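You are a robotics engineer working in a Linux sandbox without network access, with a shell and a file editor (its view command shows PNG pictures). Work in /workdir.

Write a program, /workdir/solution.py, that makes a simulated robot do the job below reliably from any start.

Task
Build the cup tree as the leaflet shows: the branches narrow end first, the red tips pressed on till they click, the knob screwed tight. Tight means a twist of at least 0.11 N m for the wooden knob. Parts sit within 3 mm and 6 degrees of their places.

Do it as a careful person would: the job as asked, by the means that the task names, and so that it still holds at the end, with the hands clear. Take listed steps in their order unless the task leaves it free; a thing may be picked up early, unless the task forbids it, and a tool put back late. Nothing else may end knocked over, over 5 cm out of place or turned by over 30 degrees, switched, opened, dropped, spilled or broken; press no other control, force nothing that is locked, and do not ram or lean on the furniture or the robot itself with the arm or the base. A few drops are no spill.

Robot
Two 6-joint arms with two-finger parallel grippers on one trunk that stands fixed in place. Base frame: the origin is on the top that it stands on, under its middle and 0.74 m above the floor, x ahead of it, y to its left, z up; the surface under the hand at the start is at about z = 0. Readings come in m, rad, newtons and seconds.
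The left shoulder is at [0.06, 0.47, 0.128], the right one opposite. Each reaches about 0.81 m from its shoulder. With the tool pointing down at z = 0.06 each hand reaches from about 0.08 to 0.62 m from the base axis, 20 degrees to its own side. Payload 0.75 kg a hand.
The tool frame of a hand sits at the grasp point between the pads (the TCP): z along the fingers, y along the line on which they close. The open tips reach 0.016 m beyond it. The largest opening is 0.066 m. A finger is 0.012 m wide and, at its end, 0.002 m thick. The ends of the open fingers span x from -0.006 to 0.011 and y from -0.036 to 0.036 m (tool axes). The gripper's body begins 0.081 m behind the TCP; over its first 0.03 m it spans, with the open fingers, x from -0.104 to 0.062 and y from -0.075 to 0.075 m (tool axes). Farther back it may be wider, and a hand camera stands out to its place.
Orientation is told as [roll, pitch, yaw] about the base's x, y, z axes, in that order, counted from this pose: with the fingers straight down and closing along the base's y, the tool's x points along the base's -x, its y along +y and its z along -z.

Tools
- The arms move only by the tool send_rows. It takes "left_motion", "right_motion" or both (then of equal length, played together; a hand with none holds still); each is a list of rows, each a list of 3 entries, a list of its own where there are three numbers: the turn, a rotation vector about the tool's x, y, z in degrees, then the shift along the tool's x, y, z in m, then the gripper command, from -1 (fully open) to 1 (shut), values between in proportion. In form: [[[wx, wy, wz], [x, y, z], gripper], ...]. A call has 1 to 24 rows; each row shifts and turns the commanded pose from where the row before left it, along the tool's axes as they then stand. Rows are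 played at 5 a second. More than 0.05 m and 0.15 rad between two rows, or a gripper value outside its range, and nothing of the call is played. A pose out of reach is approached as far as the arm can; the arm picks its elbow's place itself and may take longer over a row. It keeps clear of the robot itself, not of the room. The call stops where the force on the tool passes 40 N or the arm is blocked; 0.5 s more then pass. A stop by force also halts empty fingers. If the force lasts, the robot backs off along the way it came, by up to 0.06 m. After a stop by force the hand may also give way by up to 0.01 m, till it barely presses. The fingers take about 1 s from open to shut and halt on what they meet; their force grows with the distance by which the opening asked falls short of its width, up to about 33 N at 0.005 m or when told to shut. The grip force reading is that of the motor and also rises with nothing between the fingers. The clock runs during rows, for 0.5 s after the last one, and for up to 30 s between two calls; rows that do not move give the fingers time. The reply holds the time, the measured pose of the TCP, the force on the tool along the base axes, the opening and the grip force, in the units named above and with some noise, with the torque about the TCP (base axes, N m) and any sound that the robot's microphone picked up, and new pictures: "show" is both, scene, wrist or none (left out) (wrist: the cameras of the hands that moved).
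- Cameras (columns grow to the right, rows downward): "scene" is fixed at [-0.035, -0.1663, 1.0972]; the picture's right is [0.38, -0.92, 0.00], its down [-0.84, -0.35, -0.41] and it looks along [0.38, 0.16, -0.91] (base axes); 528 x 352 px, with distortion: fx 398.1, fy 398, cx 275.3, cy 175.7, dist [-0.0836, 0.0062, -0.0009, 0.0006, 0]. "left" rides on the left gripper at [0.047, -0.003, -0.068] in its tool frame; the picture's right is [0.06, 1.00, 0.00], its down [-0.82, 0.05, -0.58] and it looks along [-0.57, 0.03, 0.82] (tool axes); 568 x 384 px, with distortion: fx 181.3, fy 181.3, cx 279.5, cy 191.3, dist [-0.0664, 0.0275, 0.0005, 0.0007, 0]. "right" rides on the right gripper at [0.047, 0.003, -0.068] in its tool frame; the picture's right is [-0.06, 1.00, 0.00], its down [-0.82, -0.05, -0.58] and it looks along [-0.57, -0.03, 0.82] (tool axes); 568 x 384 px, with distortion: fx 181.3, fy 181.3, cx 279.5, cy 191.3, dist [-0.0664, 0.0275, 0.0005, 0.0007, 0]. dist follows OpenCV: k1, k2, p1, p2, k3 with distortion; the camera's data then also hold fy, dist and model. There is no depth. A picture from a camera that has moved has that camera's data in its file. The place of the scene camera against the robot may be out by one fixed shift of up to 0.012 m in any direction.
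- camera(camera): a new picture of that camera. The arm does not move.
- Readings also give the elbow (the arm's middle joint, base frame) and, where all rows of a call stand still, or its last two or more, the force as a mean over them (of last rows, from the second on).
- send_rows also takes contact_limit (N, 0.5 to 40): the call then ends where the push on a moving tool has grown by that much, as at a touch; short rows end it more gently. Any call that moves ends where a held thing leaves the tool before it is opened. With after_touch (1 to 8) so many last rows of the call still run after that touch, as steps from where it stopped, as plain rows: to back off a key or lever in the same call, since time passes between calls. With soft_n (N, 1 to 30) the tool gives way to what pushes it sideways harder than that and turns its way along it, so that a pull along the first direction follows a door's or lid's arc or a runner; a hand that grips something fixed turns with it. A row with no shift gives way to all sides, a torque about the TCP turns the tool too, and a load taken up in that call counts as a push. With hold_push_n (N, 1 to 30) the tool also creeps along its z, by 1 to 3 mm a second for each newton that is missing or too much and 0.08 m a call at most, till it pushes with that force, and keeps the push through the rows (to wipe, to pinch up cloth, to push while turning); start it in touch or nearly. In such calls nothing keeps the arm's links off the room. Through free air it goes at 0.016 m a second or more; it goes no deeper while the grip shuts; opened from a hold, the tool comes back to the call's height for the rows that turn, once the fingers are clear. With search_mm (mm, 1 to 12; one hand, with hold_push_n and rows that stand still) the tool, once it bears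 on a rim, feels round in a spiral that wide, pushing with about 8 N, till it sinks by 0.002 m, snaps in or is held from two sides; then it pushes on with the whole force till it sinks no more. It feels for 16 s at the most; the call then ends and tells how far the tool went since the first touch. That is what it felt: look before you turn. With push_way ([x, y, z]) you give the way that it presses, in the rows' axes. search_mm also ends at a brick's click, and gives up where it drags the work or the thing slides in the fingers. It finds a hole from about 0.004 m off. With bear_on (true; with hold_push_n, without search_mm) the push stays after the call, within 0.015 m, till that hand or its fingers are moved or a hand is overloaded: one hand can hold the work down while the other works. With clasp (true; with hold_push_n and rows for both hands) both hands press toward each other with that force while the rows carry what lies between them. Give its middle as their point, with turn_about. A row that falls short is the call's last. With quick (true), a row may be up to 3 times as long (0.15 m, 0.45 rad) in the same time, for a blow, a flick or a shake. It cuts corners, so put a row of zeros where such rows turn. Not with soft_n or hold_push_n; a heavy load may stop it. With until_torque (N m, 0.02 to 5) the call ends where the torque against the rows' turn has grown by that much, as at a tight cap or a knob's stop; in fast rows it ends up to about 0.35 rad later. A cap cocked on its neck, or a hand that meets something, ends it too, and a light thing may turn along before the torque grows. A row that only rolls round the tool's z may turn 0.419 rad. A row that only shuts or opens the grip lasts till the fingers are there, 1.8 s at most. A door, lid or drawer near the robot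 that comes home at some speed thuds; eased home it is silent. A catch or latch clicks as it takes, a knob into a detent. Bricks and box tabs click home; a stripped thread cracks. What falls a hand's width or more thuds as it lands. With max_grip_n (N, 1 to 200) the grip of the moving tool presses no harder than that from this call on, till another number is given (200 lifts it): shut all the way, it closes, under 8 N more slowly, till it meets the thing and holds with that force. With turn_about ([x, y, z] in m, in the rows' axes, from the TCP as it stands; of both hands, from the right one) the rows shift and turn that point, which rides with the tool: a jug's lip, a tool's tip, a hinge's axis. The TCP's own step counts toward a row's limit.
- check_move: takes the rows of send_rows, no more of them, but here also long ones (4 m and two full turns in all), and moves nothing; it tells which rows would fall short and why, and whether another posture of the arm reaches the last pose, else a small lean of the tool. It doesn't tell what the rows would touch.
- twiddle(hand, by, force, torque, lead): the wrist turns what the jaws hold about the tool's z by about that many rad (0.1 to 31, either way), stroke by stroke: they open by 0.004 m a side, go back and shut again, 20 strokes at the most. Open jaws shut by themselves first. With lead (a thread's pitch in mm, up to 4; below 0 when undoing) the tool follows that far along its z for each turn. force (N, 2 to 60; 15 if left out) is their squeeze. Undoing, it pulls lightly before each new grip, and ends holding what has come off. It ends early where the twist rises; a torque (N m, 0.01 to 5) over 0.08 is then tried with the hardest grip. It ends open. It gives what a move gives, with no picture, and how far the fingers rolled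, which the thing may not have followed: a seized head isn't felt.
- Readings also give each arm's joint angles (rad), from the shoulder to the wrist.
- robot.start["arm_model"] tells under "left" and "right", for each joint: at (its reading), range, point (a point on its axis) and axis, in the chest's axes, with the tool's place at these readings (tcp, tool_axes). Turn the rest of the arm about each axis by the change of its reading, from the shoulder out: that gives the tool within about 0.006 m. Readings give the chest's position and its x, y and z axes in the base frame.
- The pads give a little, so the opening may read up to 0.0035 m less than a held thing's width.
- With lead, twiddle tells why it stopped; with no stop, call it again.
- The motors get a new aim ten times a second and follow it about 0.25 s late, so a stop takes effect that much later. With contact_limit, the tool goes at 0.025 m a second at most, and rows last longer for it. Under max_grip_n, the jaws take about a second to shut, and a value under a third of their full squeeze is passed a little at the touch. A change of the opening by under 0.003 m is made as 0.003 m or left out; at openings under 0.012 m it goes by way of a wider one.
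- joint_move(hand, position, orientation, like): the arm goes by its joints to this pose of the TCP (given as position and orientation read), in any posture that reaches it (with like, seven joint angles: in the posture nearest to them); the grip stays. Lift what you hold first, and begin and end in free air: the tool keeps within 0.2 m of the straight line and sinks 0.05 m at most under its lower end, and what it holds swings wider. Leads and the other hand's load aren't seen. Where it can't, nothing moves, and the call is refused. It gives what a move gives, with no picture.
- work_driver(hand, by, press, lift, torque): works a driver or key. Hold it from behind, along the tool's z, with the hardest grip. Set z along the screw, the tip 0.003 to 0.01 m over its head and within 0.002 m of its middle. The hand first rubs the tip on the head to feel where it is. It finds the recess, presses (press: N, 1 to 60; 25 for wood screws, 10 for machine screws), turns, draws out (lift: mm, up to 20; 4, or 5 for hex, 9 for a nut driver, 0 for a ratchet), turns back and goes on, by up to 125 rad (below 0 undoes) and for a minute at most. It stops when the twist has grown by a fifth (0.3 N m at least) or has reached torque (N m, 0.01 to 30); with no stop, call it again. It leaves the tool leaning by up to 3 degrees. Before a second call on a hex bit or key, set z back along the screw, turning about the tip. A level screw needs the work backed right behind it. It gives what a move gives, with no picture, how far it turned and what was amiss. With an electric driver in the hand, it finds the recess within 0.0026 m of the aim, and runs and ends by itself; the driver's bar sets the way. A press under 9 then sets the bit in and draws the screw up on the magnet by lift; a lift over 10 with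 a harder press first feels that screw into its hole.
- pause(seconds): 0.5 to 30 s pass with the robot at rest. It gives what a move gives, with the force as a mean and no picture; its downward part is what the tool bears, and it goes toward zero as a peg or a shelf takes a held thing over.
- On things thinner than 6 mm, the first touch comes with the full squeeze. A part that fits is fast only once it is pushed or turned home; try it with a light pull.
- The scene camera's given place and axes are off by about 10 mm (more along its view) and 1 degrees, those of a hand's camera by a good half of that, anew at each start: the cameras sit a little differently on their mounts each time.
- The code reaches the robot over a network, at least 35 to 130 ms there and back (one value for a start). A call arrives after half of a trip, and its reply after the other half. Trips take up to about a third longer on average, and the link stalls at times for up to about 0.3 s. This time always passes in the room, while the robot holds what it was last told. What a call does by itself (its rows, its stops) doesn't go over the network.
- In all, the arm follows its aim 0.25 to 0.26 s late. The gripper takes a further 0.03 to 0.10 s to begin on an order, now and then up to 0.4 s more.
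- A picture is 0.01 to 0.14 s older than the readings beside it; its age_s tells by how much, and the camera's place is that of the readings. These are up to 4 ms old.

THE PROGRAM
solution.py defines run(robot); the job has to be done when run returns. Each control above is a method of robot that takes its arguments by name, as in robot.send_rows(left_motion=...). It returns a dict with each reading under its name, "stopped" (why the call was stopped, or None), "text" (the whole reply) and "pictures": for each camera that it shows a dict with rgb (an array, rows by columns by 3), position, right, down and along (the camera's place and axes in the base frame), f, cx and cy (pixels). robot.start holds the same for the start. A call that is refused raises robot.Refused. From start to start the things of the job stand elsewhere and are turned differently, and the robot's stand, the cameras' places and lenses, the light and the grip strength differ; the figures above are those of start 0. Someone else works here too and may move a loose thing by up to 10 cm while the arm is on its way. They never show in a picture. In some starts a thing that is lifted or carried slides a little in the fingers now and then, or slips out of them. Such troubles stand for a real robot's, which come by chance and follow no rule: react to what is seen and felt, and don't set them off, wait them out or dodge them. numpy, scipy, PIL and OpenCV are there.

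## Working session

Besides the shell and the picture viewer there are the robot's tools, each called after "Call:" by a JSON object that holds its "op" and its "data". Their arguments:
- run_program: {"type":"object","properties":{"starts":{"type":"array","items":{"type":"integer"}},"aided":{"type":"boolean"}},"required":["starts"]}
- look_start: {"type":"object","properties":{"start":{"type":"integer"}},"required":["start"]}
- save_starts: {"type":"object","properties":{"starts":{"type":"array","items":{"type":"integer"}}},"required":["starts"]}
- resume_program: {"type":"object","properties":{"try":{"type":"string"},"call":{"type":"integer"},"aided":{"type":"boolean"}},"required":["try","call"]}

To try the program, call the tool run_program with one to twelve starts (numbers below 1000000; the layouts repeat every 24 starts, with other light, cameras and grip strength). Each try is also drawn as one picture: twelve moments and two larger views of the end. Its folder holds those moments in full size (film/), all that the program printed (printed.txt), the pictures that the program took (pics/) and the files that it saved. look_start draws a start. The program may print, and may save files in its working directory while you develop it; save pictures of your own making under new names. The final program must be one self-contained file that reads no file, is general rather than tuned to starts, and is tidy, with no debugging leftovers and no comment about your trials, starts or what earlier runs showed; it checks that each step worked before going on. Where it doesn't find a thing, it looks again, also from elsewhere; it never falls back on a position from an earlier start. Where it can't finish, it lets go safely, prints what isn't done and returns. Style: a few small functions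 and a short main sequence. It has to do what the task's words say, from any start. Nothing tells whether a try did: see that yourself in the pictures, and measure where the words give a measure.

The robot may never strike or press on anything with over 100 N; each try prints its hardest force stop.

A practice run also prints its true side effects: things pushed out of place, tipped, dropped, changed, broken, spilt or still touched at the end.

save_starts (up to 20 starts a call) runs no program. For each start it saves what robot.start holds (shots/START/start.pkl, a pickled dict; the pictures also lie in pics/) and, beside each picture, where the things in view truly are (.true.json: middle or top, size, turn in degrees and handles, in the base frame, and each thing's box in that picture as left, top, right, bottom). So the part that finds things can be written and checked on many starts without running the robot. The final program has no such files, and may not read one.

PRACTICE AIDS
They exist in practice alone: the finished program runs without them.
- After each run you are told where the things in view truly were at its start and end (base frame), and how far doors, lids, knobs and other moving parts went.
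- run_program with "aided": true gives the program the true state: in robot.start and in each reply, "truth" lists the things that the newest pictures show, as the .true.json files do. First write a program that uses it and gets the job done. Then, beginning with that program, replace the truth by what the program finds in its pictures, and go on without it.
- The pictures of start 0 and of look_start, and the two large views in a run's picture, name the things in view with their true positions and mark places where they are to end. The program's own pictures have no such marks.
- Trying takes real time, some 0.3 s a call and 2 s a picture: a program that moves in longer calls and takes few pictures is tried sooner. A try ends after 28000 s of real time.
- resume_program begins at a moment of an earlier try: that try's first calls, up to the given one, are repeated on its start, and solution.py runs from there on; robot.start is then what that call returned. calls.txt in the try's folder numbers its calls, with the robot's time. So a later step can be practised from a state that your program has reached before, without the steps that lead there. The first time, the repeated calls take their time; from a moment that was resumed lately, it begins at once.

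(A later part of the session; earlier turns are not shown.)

Call:
{"op": "run_program", "data": {"starts": [159,161,170,163,165,166,183,155]}}

```text
start 159: the program ran to its end; ended at 1388 s after 785 calls; force stops 0; side effects: none; picture: runs/051_start159/film.png
truly, at the start (base frame, m): cup tree stand middle [0.237, 0.073, 0.106], turned 56.0 degrees; steel branch middle [0.231, 0.325, 0.051], turned -108.0 degrees; steel branch middle [0.274, 0.311, 0.051], turned -108.0 degrees; steel branch middle [0.318, 0.297, 0.051], turned -108.0 degrees; steel branch middle [0.362, 0.284, 0.051], turned -108.0 degrees; red tip cap middle [0.075, -0.008, 0.01], turned 111.0 degrees; red tip cap middle [0.341, -0.083, 0.01], turned 98.0 degrees; red tip cap middle [0.154, -0.127, 0.01], turned -45.0 degrees; red tip cap middle [0.361, -0.001, 0.01], turned 91.0 degrees; wooden knob middle [0.39, -0.124, 0.018], turned 171.0 degrees; wooden branch holder middle [0.296, 0.304, 0.012], turned -18.0 degrees; leaflet middle [0.576, 0.271, 0.133], turned -77.0 degrees; white rack base middle [0.325, -0.55, 0.02], turned -90.0 degrees; long bright tube middle [0.291, -0.28, 0.022], turned -90.0 degrees; long bright tube middle [0.322, -0.28, 0.022], turned -90.0 degrees; long bright tube middle [0.26, -0.28, 0.022], turned -90.0 degrees
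truly, at the end (base frame, m): cup tree stand middle [0.265, 0.111, 0.106], turned 56.0 degrees; steel branch middle [0.223, 0.139, 0.171], turned 72.0 degrees; steel branch middle [0.292, 0.153, 0.116], turned -17.0 degrees; steel branch middle [0.237, 0.07, 0.116], turned 158.0 degrees; steel branch middle [0.306, 0.083, 0.171], turned -112.0 degrees; red tip cap middle [0.197, 0.156, 0.2], turned 18.0 degrees; red tip cap middle [0.31, 0.179, 0.145], turned -26.0 degrees; red tip cap middle [0.219, 0.044, 0.145], turned -69.0 degrees; red tip cap middle [0.332, 0.065, 0.2], turned -141.0 degrees; wooden knob middle [0.265, 0.111, 0.218], turned -36.0 degrees; white rack base middle [0.325, -0.55, 0.02], turned -90.0 degrees; wooden branch holder middle [0.291, 0.306, 0.012], turned -17.0 degrees; long bright tube middle [0.291, -0.28, 0.022], turned -90.0 degrees; long bright tube middle [0.322, -0.28, 0.022], turned -90.0 degrees; long bright tube middle [0.26, -0.28, 0.022], turned -90.0 degrees; long bright tube middle [0.229, -0.28, 0.022], turned -90.0 degrees
Trouble: the right hand was stopped
The cup tree is built.

start 161: the program ran to its end; ended at 1126 s after 645 calls; force stops 0; side effects: none; picture: runs/051_start161/film.png
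truly, at the start (base frame, m): cup tree stand middle [0.223, 0.118, 0.106], turned -98.0 degrees; steel branch middle [0.172, 0.355, 0.051], turned -110.0 degrees; steel branch middle [0.215, 0.339, 0.051], turned -110.0 degrees; steel branch middle [0.259, 0.323, 0.051], turned -110.0 degrees; steel branch middle [0.302, 0.307, 0.051], turned -110.0 degrees; red tip cap middle [0.209, 0.015, 0.01], turned -171.0 degrees; red tip cap middle [0.094, 0.14, 0.01], turned -112.0 degrees; red tip cap middle [0.435, 0.162, 0.01], turned -24.0 degrees; red tip cap middle [0.261, -0.014, 0.01], turned -177.0 degrees; wooden knob middle [0.371, 0.023, 0.018], turned -65.0 degrees; white rack base middle [0.275, -0.55, 0.02], turned -90.0 degrees; wooden branch holder middle [0.237, 0.331, 0.012], turned -20.0 degrees; long bright tube middle [0.272, -0.28, 0.022], turned -90.0 degrees; black side rail middle [0.33, -0.29, 0.017], turned 0.0 degrees; long bright tube middle [0.241, -0.28, 0.022], turned -90.0 degrees; teal locking strip middle [0.382, -0.315, 0.007], turned 0.0 degrees
truly, at the end (base frame, m): cup tree stand middle [0.218, 0.128, 0.106], turned -135.0 degrees; steel branch middle [0.183, 0.093, 0.116], turned 97.0 degrees; steel branch middle [0.253, 0.092, 0.171], turned -170.0 degrees; steel branch middle [0.183, 0.163, 0.171], turned 48.0 degrees; steel branch middle [0.254, 0.163, 0.116], turned -42.0 degrees; red tip cap middle [0.161, 0.185, 0.2], turned 152.0 degrees; red tip cap middle [0.275, 0.07, 0.2], turned -71.0 degrees; red tip cap middle [0.16, 0.071, 0.145], turned -111.0 degrees; red tip cap middle [0.276, 0.185, 0.145], turned -179.0 degrees; wooden knob middle [0.218, 0.128, 0.218], turned 36.0 degrees; white rack base middle [0.275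, -0.55, 0.02], turned -90.0 degrees; wooden branch holder middle [0.233, 0.333, 0.012], turned -21.0 degrees; long bright tube middle [0.272, -0.28, 0.022], turned -90.0 degrees; black side rail middle [0.33, -0.29, 0.017], turned 0.0 degrees; long bright tube middle [0.241, -0.28, 0.022], turned -90.0 degrees; teal locking strip middle [0.382, -0.315, 0.007], turned 0.0 degrees
The cup tree is built.

start 170: the program ran to its end; ended at 2073 s after 1206 calls; force stops 0; side effects: none; picture: runs/051_start170/film.png
truly, at the start (base frame, m): cup tree stand middle [0.335, 0.124, 0.106], turned -5.0 degrees; steel branch middle [0.345, 0.338, 0.051], turned -76.0 degrees; steel branch middle [0.39, 0.349, 0.051], turned -76.0 degrees; steel branch middle [0.435, 0.36, 0.051], turned -76.0 degrees; steel branch middle [0.479, 0.371, 0.051], turned -76.0 degrees; red tip cap middle [0.203, 0.226, 0.01], turned 169.0 degrees; red tip cap middle [0.332, -0.039, 0.01], turned -72.0 degrees; red tip cap middle [0.235, 0.164, 0.01], turned -87.0 degrees; red tip cap middle [0.146, 0.078, 0.01], turned 138.0 degrees; wooden knob middle [0.408, -0.009, 0.018], turned -123.0 degrees; wooden branch holder middle [0.412, 0.354, 0.012], turned 14.0 degrees; white rack base middle [0.325, -0.5, 0.02], turned -90.0 degrees; long bright tube middle [0.291, -0.23, 0.022], turned -90.0 degrees; long bright tube middle [0.322, -0.23, 0.022], turned -90.0 degrees; long bright tube middle [0.26, -0.23, 0.022], turned -90.0 degrees; long bright tube middle [0.229, -0.23, 0.022], turned -90.0 degrees
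truly, at the end (base frame, m): cup tree stand middle [0.372, 0.109, 0.106], turned -23.0 degrees; steel branch middle [0.353, 0.063, 0.171], turned -116.0 degrees; steel branch middle [0.418, 0.09, 0.116], turned -79.0 degrees; steel branch middle [0.391, 0.155, 0.171], turned -9.0 degrees; steel branch middle [0.326, 0.128, 0.116], turned 92.0 degrees; red tip cap middle [0.34, 0.035, 0.2], turned 157.0 degrees; red tip cap middle [0.404, 0.184, 0.2], turned 106.0 degrees; red tip cap middle [0.297, 0.14, 0.145], turned 132.0 degrees; red tip cap middle [0.447, 0.078, 0.145], turned -143.0 degrees; wooden knob middle [0.372, 0.109, 0.218], turned 74.0 degrees; white rack base middle [0.325, -0.5, 0.02], turned -90.0 degrees; wooden branch holder middle [0.401, 0.354, 0.012], turned 14.0 degrees; long bright tube middle [0.291, -0.23, 0.022], turned -90.0 degrees; long bright tube middle [0.322, -0.23, 0.022], turned -90.0 degrees; long bright tube middle [0.26, -0.23, 0.022], turned -90.0 degrees; long bright tube middle [0.229, -0.23, 0.022], turned -90.0 degrees
Trouble: the stand is not where it was
Trouble: the branch does not go on
Trouble: the branch does not go on
Trouble: the branch does not go on
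The cup tree is built.

start 163: the program ran to its end; ended at 1128 s after 640 calls; force stops 1, the hardest at 40 N; side effects: none; picture: runs/051_start163/film.png
truly, at the start (base frame, m): cup tree stand middle [0.249, 0.205, 0.106], turned 86.0 degrees; steel branch middle [0.184, 0.346, 0.051], turned -72.0 degrees; steel branch middle [0.228, 0.36, 0.051], turned -72.0 degrees; steel branch middle [0.272, 0.374, 0.051], turned -72.0 degrees; steel branch middle [0.316, 0.388, 0.051], turned -72.0 degrees; red tip cap middle [0.451, 0.092, 0.01], turned 166.0 degrees; red tip cap middle [0.203, 0.1, 0.01], turned 170.0 degrees; red tip cap middle [0.384, 0.201, 0.01], turned -152.0 degrees; red tip cap middle [0.298, -0.071, 0.01], turned 9.0 degrees; wooden knob middle [0.369, 0.102, 0.018], turned 21.0 degrees; wooden branch holder middle [0.25, 0.367, 0.012], turned 18.0 degrees; white rack base middle [0.325, -0.5, 0.02], turned -90.0 degrees; long bright tube middle [0.291, -0.23, 0.022], turned -90.0 degrees; long bright tube middle [0.322, -0.23, 0.022], turned -90.0 degrees; long bright tube middle [0.26, -0.23, 0.022], turned -90.0 degrees; long bright tube middle [0.229, -0.23, 0.022], turned -90.0 degrees
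truly, at the end (base frame, m): cup tree stand middle [0.247, 0.203, 0.106], turned 88.0 degrees; steel branch middle [0.297, 0.201, 0.171], turned -106.0 degrees; steel branch middle [0.198, 0.205, 0.171], turned 88.0 degrees; steel branch middle [0.25, 0.253, 0.116], turned 30.0 degrees; steel branch middle [0.246, 0.153, 0.116], turned -164.0 degrees; red tip cap middle [0.245, 0.122, 0.145], turned 174.0 degrees; red tip cap middle [0.166, 0.206, 0.2], turned 36.0 degrees; red tip cap middle [0.328, 0.2, 0.2], turned -50.0 degrees; red tip cap middle [0.251, 0.284, 0.145], turned 162.0 degrees; wooden knob middle [0.247, 0.203, 0.218], turned 149.0 degrees; white rack base middle [0.325, -0.5, 0.02], turned -90.0 degrees; wooden branch holder middle [0.244, 0.373, 0.012], turned 17.0 degrees; long bright tube middle [0.291, -0.23, 0.022], turned -90.0 degrees; long bright tube middle [0.322, -0.23, 0.022], turned -90.0 degrees; long bright tube middle [0.26, -0.23, 0.022], turned -90.0 degrees; long bright tube middle [0.229, -0.23, 0.022], turned -90.0 degrees
The cup tree is built.

start 165: the program ran to its end; ended at 1319 s after 754 calls; force stops 0; side effects: none; picture: runs/051_start165/film.png
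truly, at the start (base frame, m): cup tree stand middle [0.277, 0.152, 0.106], turned 56.0 degrees; steel branch middle [0.142, 0.312, 0.051], turned -96.0 degrees; steel branch middle [0.188, 0.307, 0.051], turned -96.0 degrees; steel branch middle [0.233, 0.302, 0.051], turned -96.0 degrees; steel branch middle [0.279, 0.296, 0.051], turned -96.0 degrees; red tip cap middle [0.482, 0.142, 0.01], turned 2.0 degrees; red tip cap middle [0.232, -0.104, 0.01], turned 163.0 degrees; red tip cap middle [0.39, 0.028, 0.01], turned -164.0 degrees; red tip cap middle [0.42, -0.1, 0.01], turned 58.0 degrees; wooden knob middle [0.359, -0.029, 0.018], turned 13.0 degrees; white rack base middle [0.325, -0.55, 0.02], turned -90.0 degrees; wooden branch holder middle [0.21, 0.304, 0.012], turned -6.0 degrees; long bright tube middle [0.291, -0.28, 0.022], turned -90.0 degrees; long bright tube middle [0.322, -0.28, 0.022], turned -90.0 degrees; long bright tube middle [0.26, -0.28, 0.022], turned -90.0 degrees; long bright tube middle [0.229, -0.28, 0.022], turned -90.0 degrees
truly, at the end (base frame, m): cup tree stand middle [0.274, 0.159, 0.106], turned -31.0 degrees; steel branch middle [0.248, 0.116, 0.171], turned 149.0 degrees; steel branch middle [0.3, 0.202, 0.171], turned -28.0 degrees; steel branch middle [0.232, 0.185, 0.116], turned 89.0 degrees; steel branch middle [0.317, 0.133, 0.116], turned -101.0 degrees; red tip cap middle [0.232, 0.09, 0.2], turned -63.0 degrees; red tip cap middle [0.344, 0.118, 0.145], turned -138.0 degrees; red tip cap middle [0.205, 0.202, 0.145], turned 91.0 degrees; red tip cap middle [0.316, 0.229, 0.2], turned -146.0 degrees; wooden knob middle [0.274, 0.159, 0.218], turned -175.0 degrees; white rack base middle [0.325, -0.55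, 0.02], turned -90.0 degrees; long bright tube middle [0.291, -0.28, 0.022], turned -90.0 degrees; long bright tube middle [0.322, -0.28, 0.022], turned -90.0 degrees; long bright tube middle [0.26, -0.28, 0.022], turned -90.0 degrees; wooden branch holder middle [0.209, 0.307, 0.012], turned -7.0 degrees; long bright tube middle [0.229, -0.28, 0.022], turned -90.0 degrees
Trouble: no clear way for the arm
Trouble: no clear way for the arm
The cup tree is built.

start 166: the program ran to its end; ended at 1052 s after 583 calls; force stops 0; side effects: none; picture: runs/051_start166/film.png
truly, at the start (base frame, m): cup tree stand middle [0.331, 0.221, 0.106], turned -4.0 degrees; steel branch middle [0.201, 0.381, 0.051], turned -76.0 degrees; steel branch middle [0.245, 0.392, 0.051], turned -76.0 degrees; steel branch middle [0.29, 0.404, 0.051], turned -76.0 degrees; steel branch middle [0.335, 0.415, 0.051], turned -76.0 degrees; red tip cap middle [0.176, 0.013, 0.01], turned -33.0 degrees; red tip cap middle [0.216, 0.182, 0.01], turned -27.0 degrees; red tip cap middle [0.463, 0.257, 0.01], turned 35.0 degrees; red tip cap middle [0.408, 0.041, 0.01], turned 159.0 degrees; wooden knob middle [0.333, 0.084, 0.018], turned -150.0 degrees; white rack base middle [0.325, -0.45, 0.02], turned -90.0 degrees; wooden branch holder middle [0.268, 0.398, 0.012], turned 14.0 degrees; black side rail middle [0.38, -0.71, 0.017], turned 0.0 degrees; leaflet middle [0.629, -0.45, 0.133], turned -90.0 degrees; wooden tube cradle middle [0.26, -0.72, 0.011], turned -90.0 degrees; long bright tube middle [0.291, -0.18, 0.022], turned -90.0 degrees
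truly, at the end (base frame, m): cup tree stand middle [0.326, 0.224, 0.106], turned 143.0 degrees; steel branch middle [0.286, 0.254, 0.116], turned 176.0 degrees; steel branch middle [0.356, 0.263, 0.171], turned -23.0 degrees; steel branch middle [0.296, 0.184, 0.171], turned 163.0 degrees; steel branch middle [0.365, 0.193, 0.116], turned -112.0 degrees; red tip cap middle [0.39, 0.174, 0.145], turned 16.0 degrees; red tip cap middle [0.277, 0.159, 0.2], turned -54.0 degrees; red tip cap middle [0.376, 0.288, 0.2], turned 161.0 degrees; red tip cap middle [0.261, 0.273, 0.145], turned -67.0 degrees; wooden knob middle [0.326, 0.224, 0.218], turned -34.0 degrees; wooden branch holder middle [0.261, 0.399, 0.012], turned 14.0 degrees; white rack base middle [0.325, -0.45, 0.02], turned -90.0 degrees; black side rail middle [0.38, -0.71, 0.017], turned 0.0 degrees; leaflet middle [0.629, -0.45, 0.133], turned -90.0 degrees; wooden tube cradle middle [0.26, -0.72, 0.011], turned -90.0 degrees; long bright tube middle [0.291, -0.18, 0.022], turned -90.0 degrees
The cup tree is built.

start 183: the program ran to its end; ended at 1410 s after 792 calls; force stops 0; side effects: none; picture: runs/051_start183/film.png
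truly, at the start (base frame, m): cup tree stand middle [0.237, 0.073, 0.106], turned 56.0 degrees; steel branch middle [0.23, 0.325, 0.051], turned -107.0 degrees; steel branch middle [0.274, 0.311, 0.051], turned -107.0 degrees; steel branch middle [0.318, 0.298, 0.051], turned -107.0 degrees; steel branch middle [0.362, 0.284, 0.051], turned -107.0 degrees; red tip cap middle [0.075, -0.008, 0.01], turned 111.0 degrees; red tip cap middle [0.341, -0.083, 0.01], turned 98.0 degrees; red tip cap middle [0.155, -0.127, 0.01], turned -45.0 degrees; red tip cap middle [0.361, 0.0, 0.01], turned 91.0 degrees; wooden knob middle [0.39, -0.123, 0.018], turned 171.0 degrees; wooden branch holder middle [0.296, 0.304, 0.012], turned -17.0 degrees; leaflet middle [0.575, 0.271, 0.133], turned -77.0 degrees; long bright tube middle [0.291, -0.28, 0.022], turned -90.0 degrees; long bright tube middle [0.26, -0.28, 0.022], turned -90.0 degrees; long bright tube middle [0.322, -0.28, 0.022], turned -90.0 degrees; long bright tube middle [0.229, -0.28, 0.022], turned -90.0 degrees
truly, at the end (base frame, m): cup tree stand middle [0.275, 0.107, 0.106], turned 46.0 degrees; steel branch middle [0.239, 0.142, 0.171], turned 62.0 degrees; steel branch middle [0.31, 0.143, 0.116], turned -30.0 degrees; steel branch middle [0.311, 0.073, 0.171], turned -117.0 degrees; steel branch middle [0.24, 0.071, 0.116], turned 150.0 degrees; red tip cap middle [0.216, 0.163, 0.2], turned 11.0 degrees; red tip cap middle [0.332, 0.165, 0.145], turned -24.0 degrees; red tip cap middle [0.218, 0.049, 0.145], turned -83.0 degrees; red tip cap middle [0.334, 0.051, 0.2], turned 164.0 degrees; wooden knob middle [0.275, 0.107, 0.218], turned -40.0 degrees; white rack base middle [0.325, -0.55, 0.02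], turned -90.0 degrees; wooden branch holder middle [0.294, 0.306, 0.012], turned -17.0 degrees; long bright tube middle [0.291, -0.28, 0.022], turned -90.0 degrees; long bright tube middle [0.322, -0.28, 0.022], turned -90.0 degrees; long bright tube middle [0.26, -0.28, 0.022], turned -90.0 degrees; long bright tube middle [0.229, -0.28, 0.022], turned -90.0 degrees
Trouble: the right hand was stopped
The cup tree is built.

start 155: the program ran to its end; ended at 1247 s after 736 calls; force stops 0; side effects: none; picture: runs/051_start155/film.png
truly, at the start (base frame, m): cup tree stand middle [0.187, 0.118, 0.106], turned -23.0 degrees; steel branch middle [0.247, 0.31, 0.051], turned -81.0 degrees; steel branch middle [0.292, 0.317, 0.051], turned -81.0 degrees; steel branch middle [0.337, 0.325, 0.051], turned -81.0 degrees; steel branch middle [0.383, 0.332, 0.051], turned -81.0 degrees; red tip cap middle [0.244, -0.131, 0.01], turned -156.0 degrees; red tip cap middle [0.244, -0.058, 0.01], turned -86.0 degrees; red tip cap middle [0.353, 0.192, 0.01], turned 43.0 degrees; red tip cap middle [0.254, -0.011, 0.01], turned 172.0 degrees; wooden knob middle [0.447, -0.192, 0.018], turned -68.0 degrees; wooden branch holder middle [0.315, 0.321, 0.012], turned 9.0 degrees; white rack base middle [0.325, -0.55, 0.02], turned -90.0 degrees; long bright tube middle [0.291, -0.28, 0.022], turned -90.0 degrees; long bright tube middle [0.322, -0.28, 0.022], turned -90.0 degrees; long bright tube middle [0.26, -0.28, 0.022], turned -90.0 degrees; long bright tube middle [0.229, -0.28, 0.022], turned -90.0 degrees
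truly, at the end (base frame, m): cup tree stand middle [0.168, 0.116, 0.106], turned -58.0 degrees; steel branch middle [0.141, 0.158, 0.116], turned 67.0 degrees; steel branch middle [0.21, 0.142, 0.171], turned -25.0 degrees; steel branch middle [0.125, 0.089, 0.171], turned 155.0 degrees; steel branch middle [0.194, 0.074, 0.116], turned -144.0 degrees; red tip cap middle [0.237, 0.159, 0.2], turned -62.0 degrees; red tip cap middle [0.099, 0.073, 0.2], turned -74.0 degrees; red tip cap middle [0.211, 0.048, 0.145], turned 44.0 degrees; red tip cap middle [0.124, 0.184, 0.145], turned -5.0 degrees; wooden knob middle [0.168, 0.116, 0.218], turned 64.0 degrees; white rack base middle [0.325, -0.55, 0.02], turned -90.0 degrees; wooden branch holder middle [0.306, 0.325, 0.012], turned 8.0 degrees; long bright tube middle [0.291, -0.28, 0.022], turned -90.0 degrees; long bright tube middle [0.322, -0.28, 0.022], turned -90.0 degrees; long bright tube middle [0.26, -0.28, 0.022], turned -90.0 degrees; long bright tube middle [0.229, -0.28, 0.022], turned -90.0 degrees
The cup tree is built.
```

```bash
cd /workdir && ls && wc -l src/* && cat mk.sh && cat lg.sh lg2.sh lg3.sh
```

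```text
__pycache__
a1.py
a10.py
a11.py
a12.py
a13.py
a14.py
a15.py
a16.py
a17.py
a18.py
a19.py
a2.py
a3.py
a4.py
a5.py
a6.py
a7.py
a8.py
a9.py
an.py
b1.py
b2.py
b3.py
b4.py
b5.py
b6.py
b7.py
c1.py
c2.py
c3.py
c4.py
c5.py
c6.py
c7.py
c8.py
c9.py
core.py
coredev.py
d1.py
d2.py
d3.py
d4.py
d5.py
dbg.txt
e1.py
e2.py
e3.py
ed.py
ex
explore_lib.txt
f1.py
f2.py
f3.py
f4.py
feas.py
fing.py
fing2.py
fit0.py
fit1.py
fit2.py
good_dev_040.py
good_dev_041.py
good_dev_046.py
good_dev_048.py
kin.py
lg.sh
lg2.sh
lg3.sh
mk.sh
mont.py
pics
runs
sh.py
shn.py
shots
solution.py
src
start0
v
vis.py
  183 src/a_geom.py
  226 src/b_vision.py
  120 src/c_parts.py
  167 src/d_find.py
   76 src/dev.py
  228 src/e_hand.py
  108 src/f_plan.py
  207 src/g_bench.py
  291 src/h_pick.py
  306 src/i_build.py
  123 src/j_knob.py
   66 src/z_main.py
 2101 total
#!/bin/bash
# mk.sh [experiment files]: build solution.py (no argument: the final, stripped file)
cd /workdir; cat src/[a-z]_*.py > core.py; cat core.py src/dev.py > coredev.py
if [ -n "$1" ]; then cat coredev.py "$@" > solution.py; else grep -v '  #D$' core.py > solution.py; fi
python3 -m py_compile solution.py
#!/bin/bash
# lg.sh RUN [extra grep -v patterns]: the short log
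d=$(ls -d runs/$1* | head -1); shift
a=(); for p in "$@"; do a+=(-e "$p"); done
grep -v -e '  feed' -e '\] hold' -e 'see branch' -e '\] stand' -e 'spot \[0. 0. 0.\]' -e '^  File' -e '^    ' -e '\] found' -e '\] branches' "${a[@]}" $d/dbg.txt | cut -c1-170
#!/bin/bash
# very short log
for d in $(ls -d runs/$1*); do echo "== $d"; grep -e 'Trouble' -e 'CLICK' -e '\] peck' -e '\] bring' -e 'twists' -e '\] fast' -e 'NOTE' -e 'Error' -e '\] tree' -e '\] expect' $d/dbg.txt | grep -v -e "heard: snap'" -e 'torque grew' | sed -e 's/  */ /g' -e 's/\[ /[/g' | cut -c1-${2:-130} | awk '{printf "%s | ", $0} END {print ""}'; done
#!/bin/bash
for d in $(ls -d runs/$1*); do echo "== $d"; grep -e DROP -e Trouble -e '\] rests' -e '\] bars' -e '\] bring' -e '\] put' -e '\] expect' -e '\] reached' -e "NOTE" $d/dbg.txt | grep -v -e "heard: snap'" -e 'torque grew' | awk '!/reached/ || p {print} {p=/bring/}' | sed -e 's/  */ /g' -e 's/\[ /[/g' | cut -c1-${2:-90} | head -${3:-60} | awk '{printf "%s | ", $0} END {print ""}'; done
```

```bash
cd /workdir && cat runs/051_start170/dbg.txt | cut -c1-260 | head -220
```

```text
[23] calibrated 10 [ -0.  -2.   1.  44. -18.  15.] [334.6 118.3   0. ] 174.6
[23] branches [0.61, 0.6, 0.59, 0.59]
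[23] found [('bra', 0.347, 0.331), ('bra', 0.437, 0.353), ('bra', 0.482, 0.364), ('bra', 0.392, 0.342), ('red', 0.234, 0.16), ('red', 0.202, 0.222), ('red', 0.145, 0.074), ('red', 0.329, -0.046), ('kno', 0.405, -0.016)] [[0.53, 0.16], [0.53, -0.52]]
[23] handy {0: 2.44, 3: 2.44}
[27] see branch 0.61 102 [ 2.2  0.2 -1.3]
[29] see branch 0.57 104 [ 0.2 -0.7 -1. ]
[30] reached [ 0.4 -0.2 -0.5] spin 320.0 3.05
[31] grip 0.011
[34] hold 0.57 0.71 0.71 1 [27.  -0.2 73.2] [-0.  0.  0.] 18.8
[36] hold 0.8 0.8 0.75 2 [27.2 -0.3 73.1] [ 0.2 -0.1 -0.1] 18.9
[36] stand 0.13 278 [3.8 7.1 0. ] [ 0.2  0.3 -0.4]
[36] Trouble: the stand is not where it was
[63] locate 0.73 [395.7  88.1   0. ] 173.5
[63] tree [0.32, 0.2, 0.28, 0.4]
[63] colour [0.  0.  0.  0.  0.  0.9 0.9]
[63] colour [0.  0.  0.  0.  0.1]
[63] colour [0.  0.  0.1 0.1 0.2]
[63] colour [0.  0.  0.  0.  0.1 0.1 0.1]
[63] colour [0. 0. 0.]
[63] branches [0.62, 0.6, 0.56, 0.34]
[63] found [('bra', 0.479, 0.363), ('bra', 0.434, 0.353), ('bra', 0.389, 0.343), ('red', 0.202, 0.221), ('red', 0.234, 0.159), ('red', 0.144, 0.074), ('red', 0.329, -0.046), ('kno', 0.404, -0.016)] [[0.53, 0.16], [0.53, -0.51]]
[65] hold 0.81 0.81 0.77 3 [27.3 -0.3 73.1] [ 0.2  0.  -0.2] 19.0
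[67] hold 0.75 0.74 0.77 4 [27.3 -0.3 73. ] [ 1.4 -0.  -0.6] 19.0
[67] spot [0. 0. 0.]
[71] crept [-0.8 -0.1  1.6]
[72]   feed 2.0 2.0 [-0.7 -0.2 -2. ] [-1.3 -2.4  3. ]
[73]   feed 4.0 2.1 [ 0.5 -0.8 -2.1] [ 0.9  2.  -1.1]
[74]   feed 6.0 1.7 [ 2.8 -1.5 -1.7] [ 1.   2.3 -3.1]
[74] peck [ 2.8 -1.5  0.8]
[75] spot [-0.2  0.   0. ]
[82] crept [0.4 0.6 3.4]
[83]   feed 2.0 0.9 [ 0.5 -0.  -0.9] [-1.4 -1.3  0.9]
[84]   feed 4.0 2.3 [ 1.4 -0.7 -2.3] [-1.  -0.  -0.9]
[85]   feed 6.0 2.7 [ 3.1 -1.5 -2.7] [-1.6 -0.5 -3.1]
[86]   feed 8.0 1.8 [ 5.  -1.7 -1.8] [-4.6 -2.9 -8.5]
[86] peck [ 5.  -1.7  0.7]
[87] spot [-0.2  0.   0. ]
[93] crept [-0.6 -0.1  1.3]
[94]   feed 2.0 2.5 [ 0.5  0.  -2.5] [-2.4 -3.1  0.8]
[95]   feed 4.0 2.1 [ 2.3 -0.8 -2.1] [-1.6 -1.2 -1. ]
[96]   feed 6.0 2.2 [ 3.2 -1.1 -2.2] [-1.8 -0.7 -5.3]
[96] peck [ 3.2 -1.1  0.3]
[98] hold 0.63 0.75 0.76 1 [32.8 -0.6 70.3] [-0.   0.1 -0. ] 24.4
[100] hold 0.75 0.75 0.76 2 [32.8 -0.6 70.4] [ 1.4 -0.1 -0.6] 24.4
[100] spot [-0.2  0.   0. ]
[106] crept [0.5 0.  2.5]
[107]   feed 2.0 1.7 [ 0.7  0.2 -1.7] [-2.4 -3.5  1.7]
[108]   feed 4.0 1.4 [ 1.7 -0.8 -1.4] [-2.7 -2.9 -0.9]
[109]   feed 6.0 1.9 [ 3.  -0.8 -1.9] [-1.1 -0.2 -4. ]
[109] peck [ 3.  -0.8  0.6]
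[110] spot [-0.2  0.2  0. ]
[116] crept [0.7 0.  2.8]
[117]   feed 2.0 1.5 [ 1.1 -0.6 -1.5] [0.2 0.4 0.4]
[118]   feed 4.0 1.8 [ 2.3 -0.9 -1.8] [-1.2 -0.1 -2.1]
[119]   feed 6.0 1.6 [ 3.  -2.2 -1.6] [-2.8 -1.5 -1.8]
[119] peck [ 3.  -2.2  0.9]
[120] spot [-0.5  0.2  0. ]
[124] crept [-0.3  0.3  1.8]
[125]   feed 2.0 2.2 [ 0.4  0.3 -2.2] [0.3 0.7 1.2]
[126]   feed 4.0 2.0 [ 1.   0.1 -2. ] [-1.8 -2.2 -1.6]
[127]   feed 6.0 2.0 [ 4.2 -1.5 -2. ] [-4.9 -1.4 -4.2]
[127] peck [ 4.2 -1.5  0.5]
[129] hold 0.64 0.74 0.68 3 [33.  -0.6 69.9] [ 5.8  0.1 -3.4] 24.2
[131] hold 0.66 0.75 0.65 4 [36.2 -0.5 67.8] [ 1.1  0.  -0.2] 25.9
[131] spot [-0.5  0.2  0. ]
[135] crept [-0.1  0.8  2.2]
[136]   feed 2.0 1.7 [-0.   0.4 -1.7] [-2.5 -2.6  1.2]
[137]   feed 4.0 1.5 [ 1.1 -0.6 -1.6] [ 0.8  1.7 -3.1]
[138]   feed 6.0 1.8 [ 2.2 -0.9 -1.8] [-2.6 -1.3 -5.2]
[138] peck [ 2.2 -0.9  0.7]
[139] spot [-0.8  0.2  0. ]
[145] crept [-0.4 -0.4  2.5]
[146]   feed 2.0 1.2 [ 0.6  0.1 -1.2] [-1.1 -1.2 -0. ]
[147]   feed 4.0 1.1 [ 1.6 -0.9 -1.1] [-2.9 -1.5 -1.7]
[148]   feed 6.0 1.5 [ 3.4 -1.2 -1.5] [-2.3  0.5 -4.9]
[148] peck [ 3.4 -1.2  1. ]
[149] spot [-0.8  0.2  0. ]
[154] crept [-0.8  0.1  2.8]
[155]   feed 2.0 1.2 [ 0.9 -0.8 -1.2] [-1.3 -1.  -0.7]
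[156]   feed 4.0 1.6 [ 1.3 -1.  -1.6] [-2.9  1.1  0.1]
[157]   feed 6.0 2.1 [ 1.6 -1.  -2.2] [-4.7 -1.7 -3.5]
[157] peck [ 1.6 -1.   0.3]
[159] hold 0.59 0.68 0.62 5 [35.5 -0.6 67.9] [ 6.1  0.  -3.6] 25.1
[161] hold 0.57 0.7 0.7 1 [41.7 -0.5 64.2] [-0.  0. -0.] 33.2
[161] spot [-1.   0.5  0. ]
[167] crept [-0.7 -0.2  1.3]
[168]   feed 2.0 1.2 [ 1.4 -0.2 -1.2] [-1.7 -1.   0. ]
[169]   feed 4.0 1.7 [ 2.1 -0.6 -1.7] [-2.  -2.8 -1.9]
[170]   feed 6.0 1.8 [ 3.5 -1.1 -1.8] [-5.2 -1.2 -5.8]
[170] peck [ 3.5 -1.1  0.7]
[171] spot [-1.   0.5  0. ]
[177] crept [-0.3  0.2  2.7]
[178]   feed 2.0 1.3 [ 0.4 -0.  -1.3] [-2.2 -3.6  2.7]
[179]   feed 4.0 1.4 [ 1.6 -0.  -1.4] [-0.8  2.4 -3.4]
[180]   feed 6.0 1.6 [ 4.5 -0.6 -1.6] [-4.9 -1.6 -3.1]
[180] peck [ 4.5 -0.6  0.9]
[181] spot [-1.   0.5  0. ]
[187] crept [-0.1 -0.1  2.3]
[188]   feed 2.0 1.7 [ 1.3 -0.6 -1.7] [-2.3 -3.   0.9]
[189]   feed 4.0 1.0 [ 2.8 -2.6 -1. ] [-1.7 -1.9 -0.7]
[190]   feed 6.0 1.7 [ 3.8 -2.  -1.7] [-3.  -0.1 -5.1]
[190] peck [ 3.8 -2.   0.8]
[192] Trouble: the branch does not go on
[220] locate 0.7 [395.2  88.7   0. ] 173.6
[220] tree [0.26, 0.17, 0.33, 0.31]
[220] colour [0. 0. 0. 0. 0. 0. 1.]
[220] colour [0. 0. 0.]
[220] colour [0.  0.  0.  0.1 0.1]
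[220] colour [0.  0.  0.  0.  0.1 0.1 0.1 0.2]
[220] colour [0. 0.]
[220] branches [0.63, 0.63, 0.59, 0.27]
[220] found [('bra', 0.48, 0.363), ('bra', 0.435, 0.353), ('bra', 0.39, 0.343), ('red', 0.233, 0.16), ('red', 0.203, 0.222), ('red', 0.143, 0.074), ('red', 0.328, -0.046), ('kno', 0.404, -0.016)] [[0.53, 0.16], [0.53, -0.51]]
[222] hold 0.71 0.82 0.83 1 [46.7 -0.5 59.8] [-0.  -0.   0.1] 39.7
[224] hold 0.75 0.75 0.79 2 [46.7 -0.5 59.8] [ 0.1  0.  -0. ] 39.9
[224] spot [0. 0. 0.]
[231] crept [ 1.3 -1.1  2.4]
[232]   feed 2.0 0.8 [ 0.5 -0.4 -0.8] [-1.8 -2.9  0.2]
[233]   feed 4.0 0.6 [ 1.3 -1.7 -0.6] [-2.7 -2.1 -2.7]
[234]   feed 6.0 1.1 [ 2.3 -2.  -1.1] [-1.9 -1.7 -3. ]
[234] peck [ 2.3 -2.   1.4]
[235] spot [-0.2  0.   0. ]
[239] crept [ 0.1 -0.2  2.6]
[240]   feed 2.0 1.5 [ 0.6  0.1 -1.5] [-1.6 -0.1  0.6]
[241]   feed 4.0 1.1 [ 2.5 -1.1 -1.1] [-5.7  0.1 -5.5]
[242]   feed 6.0 1.2 [ 4.3 -1.  -1.2] [-6.2 -2.5 -4.1]
[242] peck [ 4.3 -1.   1.3]
[243] spot [-0.2  0.   0. ]
[251] crept [ 0.1 -1.2  3.2]
[252]   feed 2.0 1.4 [ 0.6 -0.9 -1.4] [-2.2 -1.6  1.2]
[253]   feed 4.0 1.2 [ 2.4 -2.1 -1.1] [-2.  -0.7  1.2]
[254]   feed 6.0 1.1 [ 2.6 -2.3 -1.1] [-3.6 -3.7 -1.2]
[254] peck [ 2.6 -2.3  1.4]
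[256] hold 0.68 0.77 0.74 3 [46.8 -0.4 59.8] [ 3.   0.4 -2.6] 39.7
[258] hold 0.67 0.71 0.72 4 [46.8 -0.3 59.7] [ 2.6  0.2 -2.1] 39.6
[258] spot [-0.2  0.2  0. ]
[266] crept [ 0.1 -0.   2.5]
[267]   feed 2.0 1.1 [ 1.1 -0.3 -1.1] [-1.  -2.2  1.2]
[268]   feed 4.0 1.0 [ 2.7 -1.4 -1. ] [-1.8  0.5 -1. ]
[269]   feed 6.0 1.8 [ 2.9 -1.3 -1.8] [-3.2 -1.4 -1.6]
[269] peck [ 2.9 -1.3  0.7]
[270] spot [-0.2  0.2  0. ]
[275] crept [0.5 0.4 1.9]
[276]   feed 2.0 1.0 [ 1.3 -0.8 -1. ] [0.9 0.  0.8]
[277]   feed 4.0 1.1 [ 2.9 -0.7 -1.1] [-3.1 -1.2 -5.1]
[278]   feed 6.0 1.4 [ 3.7 -1.2 -1.3] [-2.9  0.2 -3.2]
[278] peck [ 3.7 -1.2  1.2]
[279] spot [-0.5  0.2  0. ]
[286] crept [ 0.4 -0.2  1.7]
[287]   feed 2.0 2.0 [ 0.7 -0.3 -2. ] [ 0.4 -0.5  0.6]
[288]   feed 4.0 1.4 [ 2.3 -1.2 -1.4] [-2.8 -3.4 -3.6]
[289]   feed 6.0 1.8 [ 4.  -1.7 -1.7] [-3.8 -1.1 -3.5]
[289] peck [ 4.  -1.7  0.8]
[291] hold 0.62 0.68 0.69 5 [49.3 -0.2 57.5] [ 1.6  0.3 -1.7] 41.5
[293] hold 0.68 0.74 0.69 6 [49.4 -0.1 57.3] [ 3.8  0.3 -3.5] 41.4
[293] spot [-0.5  0.2  0. ]
[299] crept [-0.1 -0.5  2.5]
[300]   feed 2.0 1.4 [ 0.6 -0.6 -1.4] [-1.1 -2.3  2.4]
[301]   feed 4.0 1.7 [ 0.6 -1.1 -1.7] [-1.5  3.3  0.1]
[302]   feed 6.0 2.1 [ 2.8 -0.6 -2.1] [-3.5 -0.4 -3.5]
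[302] peck [ 2.8 -0.6  0.4]
[303] spot [-0.5  0.2  0. ]
[309] crept [0.2 0.4 1.4]
[310]   feed 2.0 1.9 [ 0.7 -0.  -1.9] [-0.3 -4.7  2.8]
[311]   feed 4.0 1.9 [ 2.4 -0.2 -1.9] [-0.7 -2.2  0.9]
[312]   feed 6.0 2.1 [ 3.6 -0.8 -2.1] [-4.  -4.2 -2. ]
[312] peck [ 3.6 -0.8  0.4]
[313] spot [-0.5  0.2  0. ]
[317] crept [-0.4  0.1  1.7]
[318]   feed 2.0 1.0 [ 0.2 -0.6 -1. ] [1.  1.3 0.5]
[319]   feed 4.0 1.7 [ 1.9 -1.7 -1.7] [-2.1 -4.9 -1. ]
[320]   feed 6.0 2.3 [ 2.7 -1.  -2.3] [-2.6  0.2 -4. ]
[320] peck [ 2.7 -1.   0.2]
[322] hold 0.56 0.67 0.74 1 [56.6  0.2 49.3] [-1.5 -0.1  1.7] 51.3
[324] hold 0.74 0.75 0.74 2 [56.8  0.2 49. ] [ 0.2 -0.  -0.6] 52.2
[324] spot [-0.8  0.2  0. ]
[331] crept [ 0.4 -0.5  2.3]
[332]   feed 2.0 0.7 [ 0.9 -2.  -0.7] [ 0.3 -3.6  1.4]
[333]   feed 4.0 1.6 [ 2.1 -2.6 -1.6] [-0.8 -2.3  1.4]
[334]   feed 6.0 2.1 [ 3.  -2.2 -2.1] [-2.7 -2.1 -2.1]
[334] peck [ 3.  -2.2  0.4]
[335] spot [-0.8  0.2  0. ]
[339] crept [-0.5 -0.1  2.4]
[340]   feed 2.0 1.4 [ 0.6 -0.3 -1.4] [1.5 0.4 0.1]
[341]   feed 4.0 1.6 [ 1.9 -1.8 -1.6] [0.1 0.5 2. ]
[342]   feed 6.0 2.0 [ 2.5 -1.6 -1.9] [-4.1 -3.7 -2.7]
[342] peck [ 2.5 -1.6  0.6]
[343] spot [-0.8  0.5  0. ]
[349] crept [-0.2  0.4  1.6]
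[350]   feed 2.0 1.7 [ 0.4  0.  -1.7] [-0.7  0.2  1.3]
[351]   feed 4.0 1.6 [ 2.6 -1.3 -1.6] [-1.4 -5.3  0.5]
[352]   feed 6.0 2.2 [ 3.4 -2.  -2.2] [-3.   0.2 -2.4]
[352] peck [ 3.4 -2.   0.3]
[354] Trouble: the branch does not go on
[382] locate 0.73 [395.6  88.3   0. ] 172.8
[382] tree [0.2, 0.24, 0.19, 0.33]
[382] colour [0.  0.  0.  0.  0.  0.  0.3]
[382] colour [0. 0. 0. 0. 0.]
[382] colour [0.  0.  0.  0.6]
[382] colour [0.  0.  0.1 0.1 0.1 0.1 0.2]
[382] colour [0.]
[382] branches [0.62, 0.61, 0.61, 0.33]
[382] found [('bra', 0.48, 0.363), ('bra', 0.39, 0.342), ('bra', 0.435, 0.352), ('red', 0.234, 0.159), ('red', 0.203, 0.221), ('red', 0.329, -0.045), ('red', 0.143, 0.073), ('kno', 0.404, -0.016)] [[0.52, -0.51], [0.53, 0.16]]
[384] hold 0.71 0.8 0.72 3 [56.9  0.2 48.7] [ 2.4 -0.2 -3.6] 52.6
[386] hold 0.66 0.77 0.77 1 [60.  -0.  43.6] [-0.   0.   0.1] 58.1
[386] spot [0. 0. 0.]
[392] crept [-0.5 -0.3  1.4]
[393]   feed 2.0 1.4 [-0.3 -1.  -1.4] [1.3 0.6 1.8]
[394]   feed 4.0 1.3 [ 1.7 -1.5 -1.3] [-1.4  0.1 -0. ]
[395]   feed 6.0 2.0 [ 3.  -2.1 -1.9] [-2.8 -2.1 -1.5]
[395] peck [ 3.  -2.1  0.6]
[396] spot [0. 0. 0.]
[404] crept [ 0.5 -0.4  2.5]
[405]   feed 2.0 1.8 [ 1.3 -0.7 -1.8] [-0.9 -0.8 -1.4]
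[406]   feed 4.0 1.8 [ 2.3 -1.5 -1.8] [-3.2  0.3 -2.5]
[407]   feed 6.0 1.5 [ 4.3 -1.8 -1.5] [-3.6 -3.   1.5]
[407] peck [ 4.3 -1.8  1. ]
[408] spot [0. 0. 0.]
[413] crept [-0.4 -0.3  1. ]
[414]   feed 2.0 2.0 [ 0.1 -2.  -2. ] [ 0.1  0.6 -1.6]
[415]   feed 4.0 1.9 [ 1.8 -1.9 -1.9] [-1.9 -0.5 -0.7]
```

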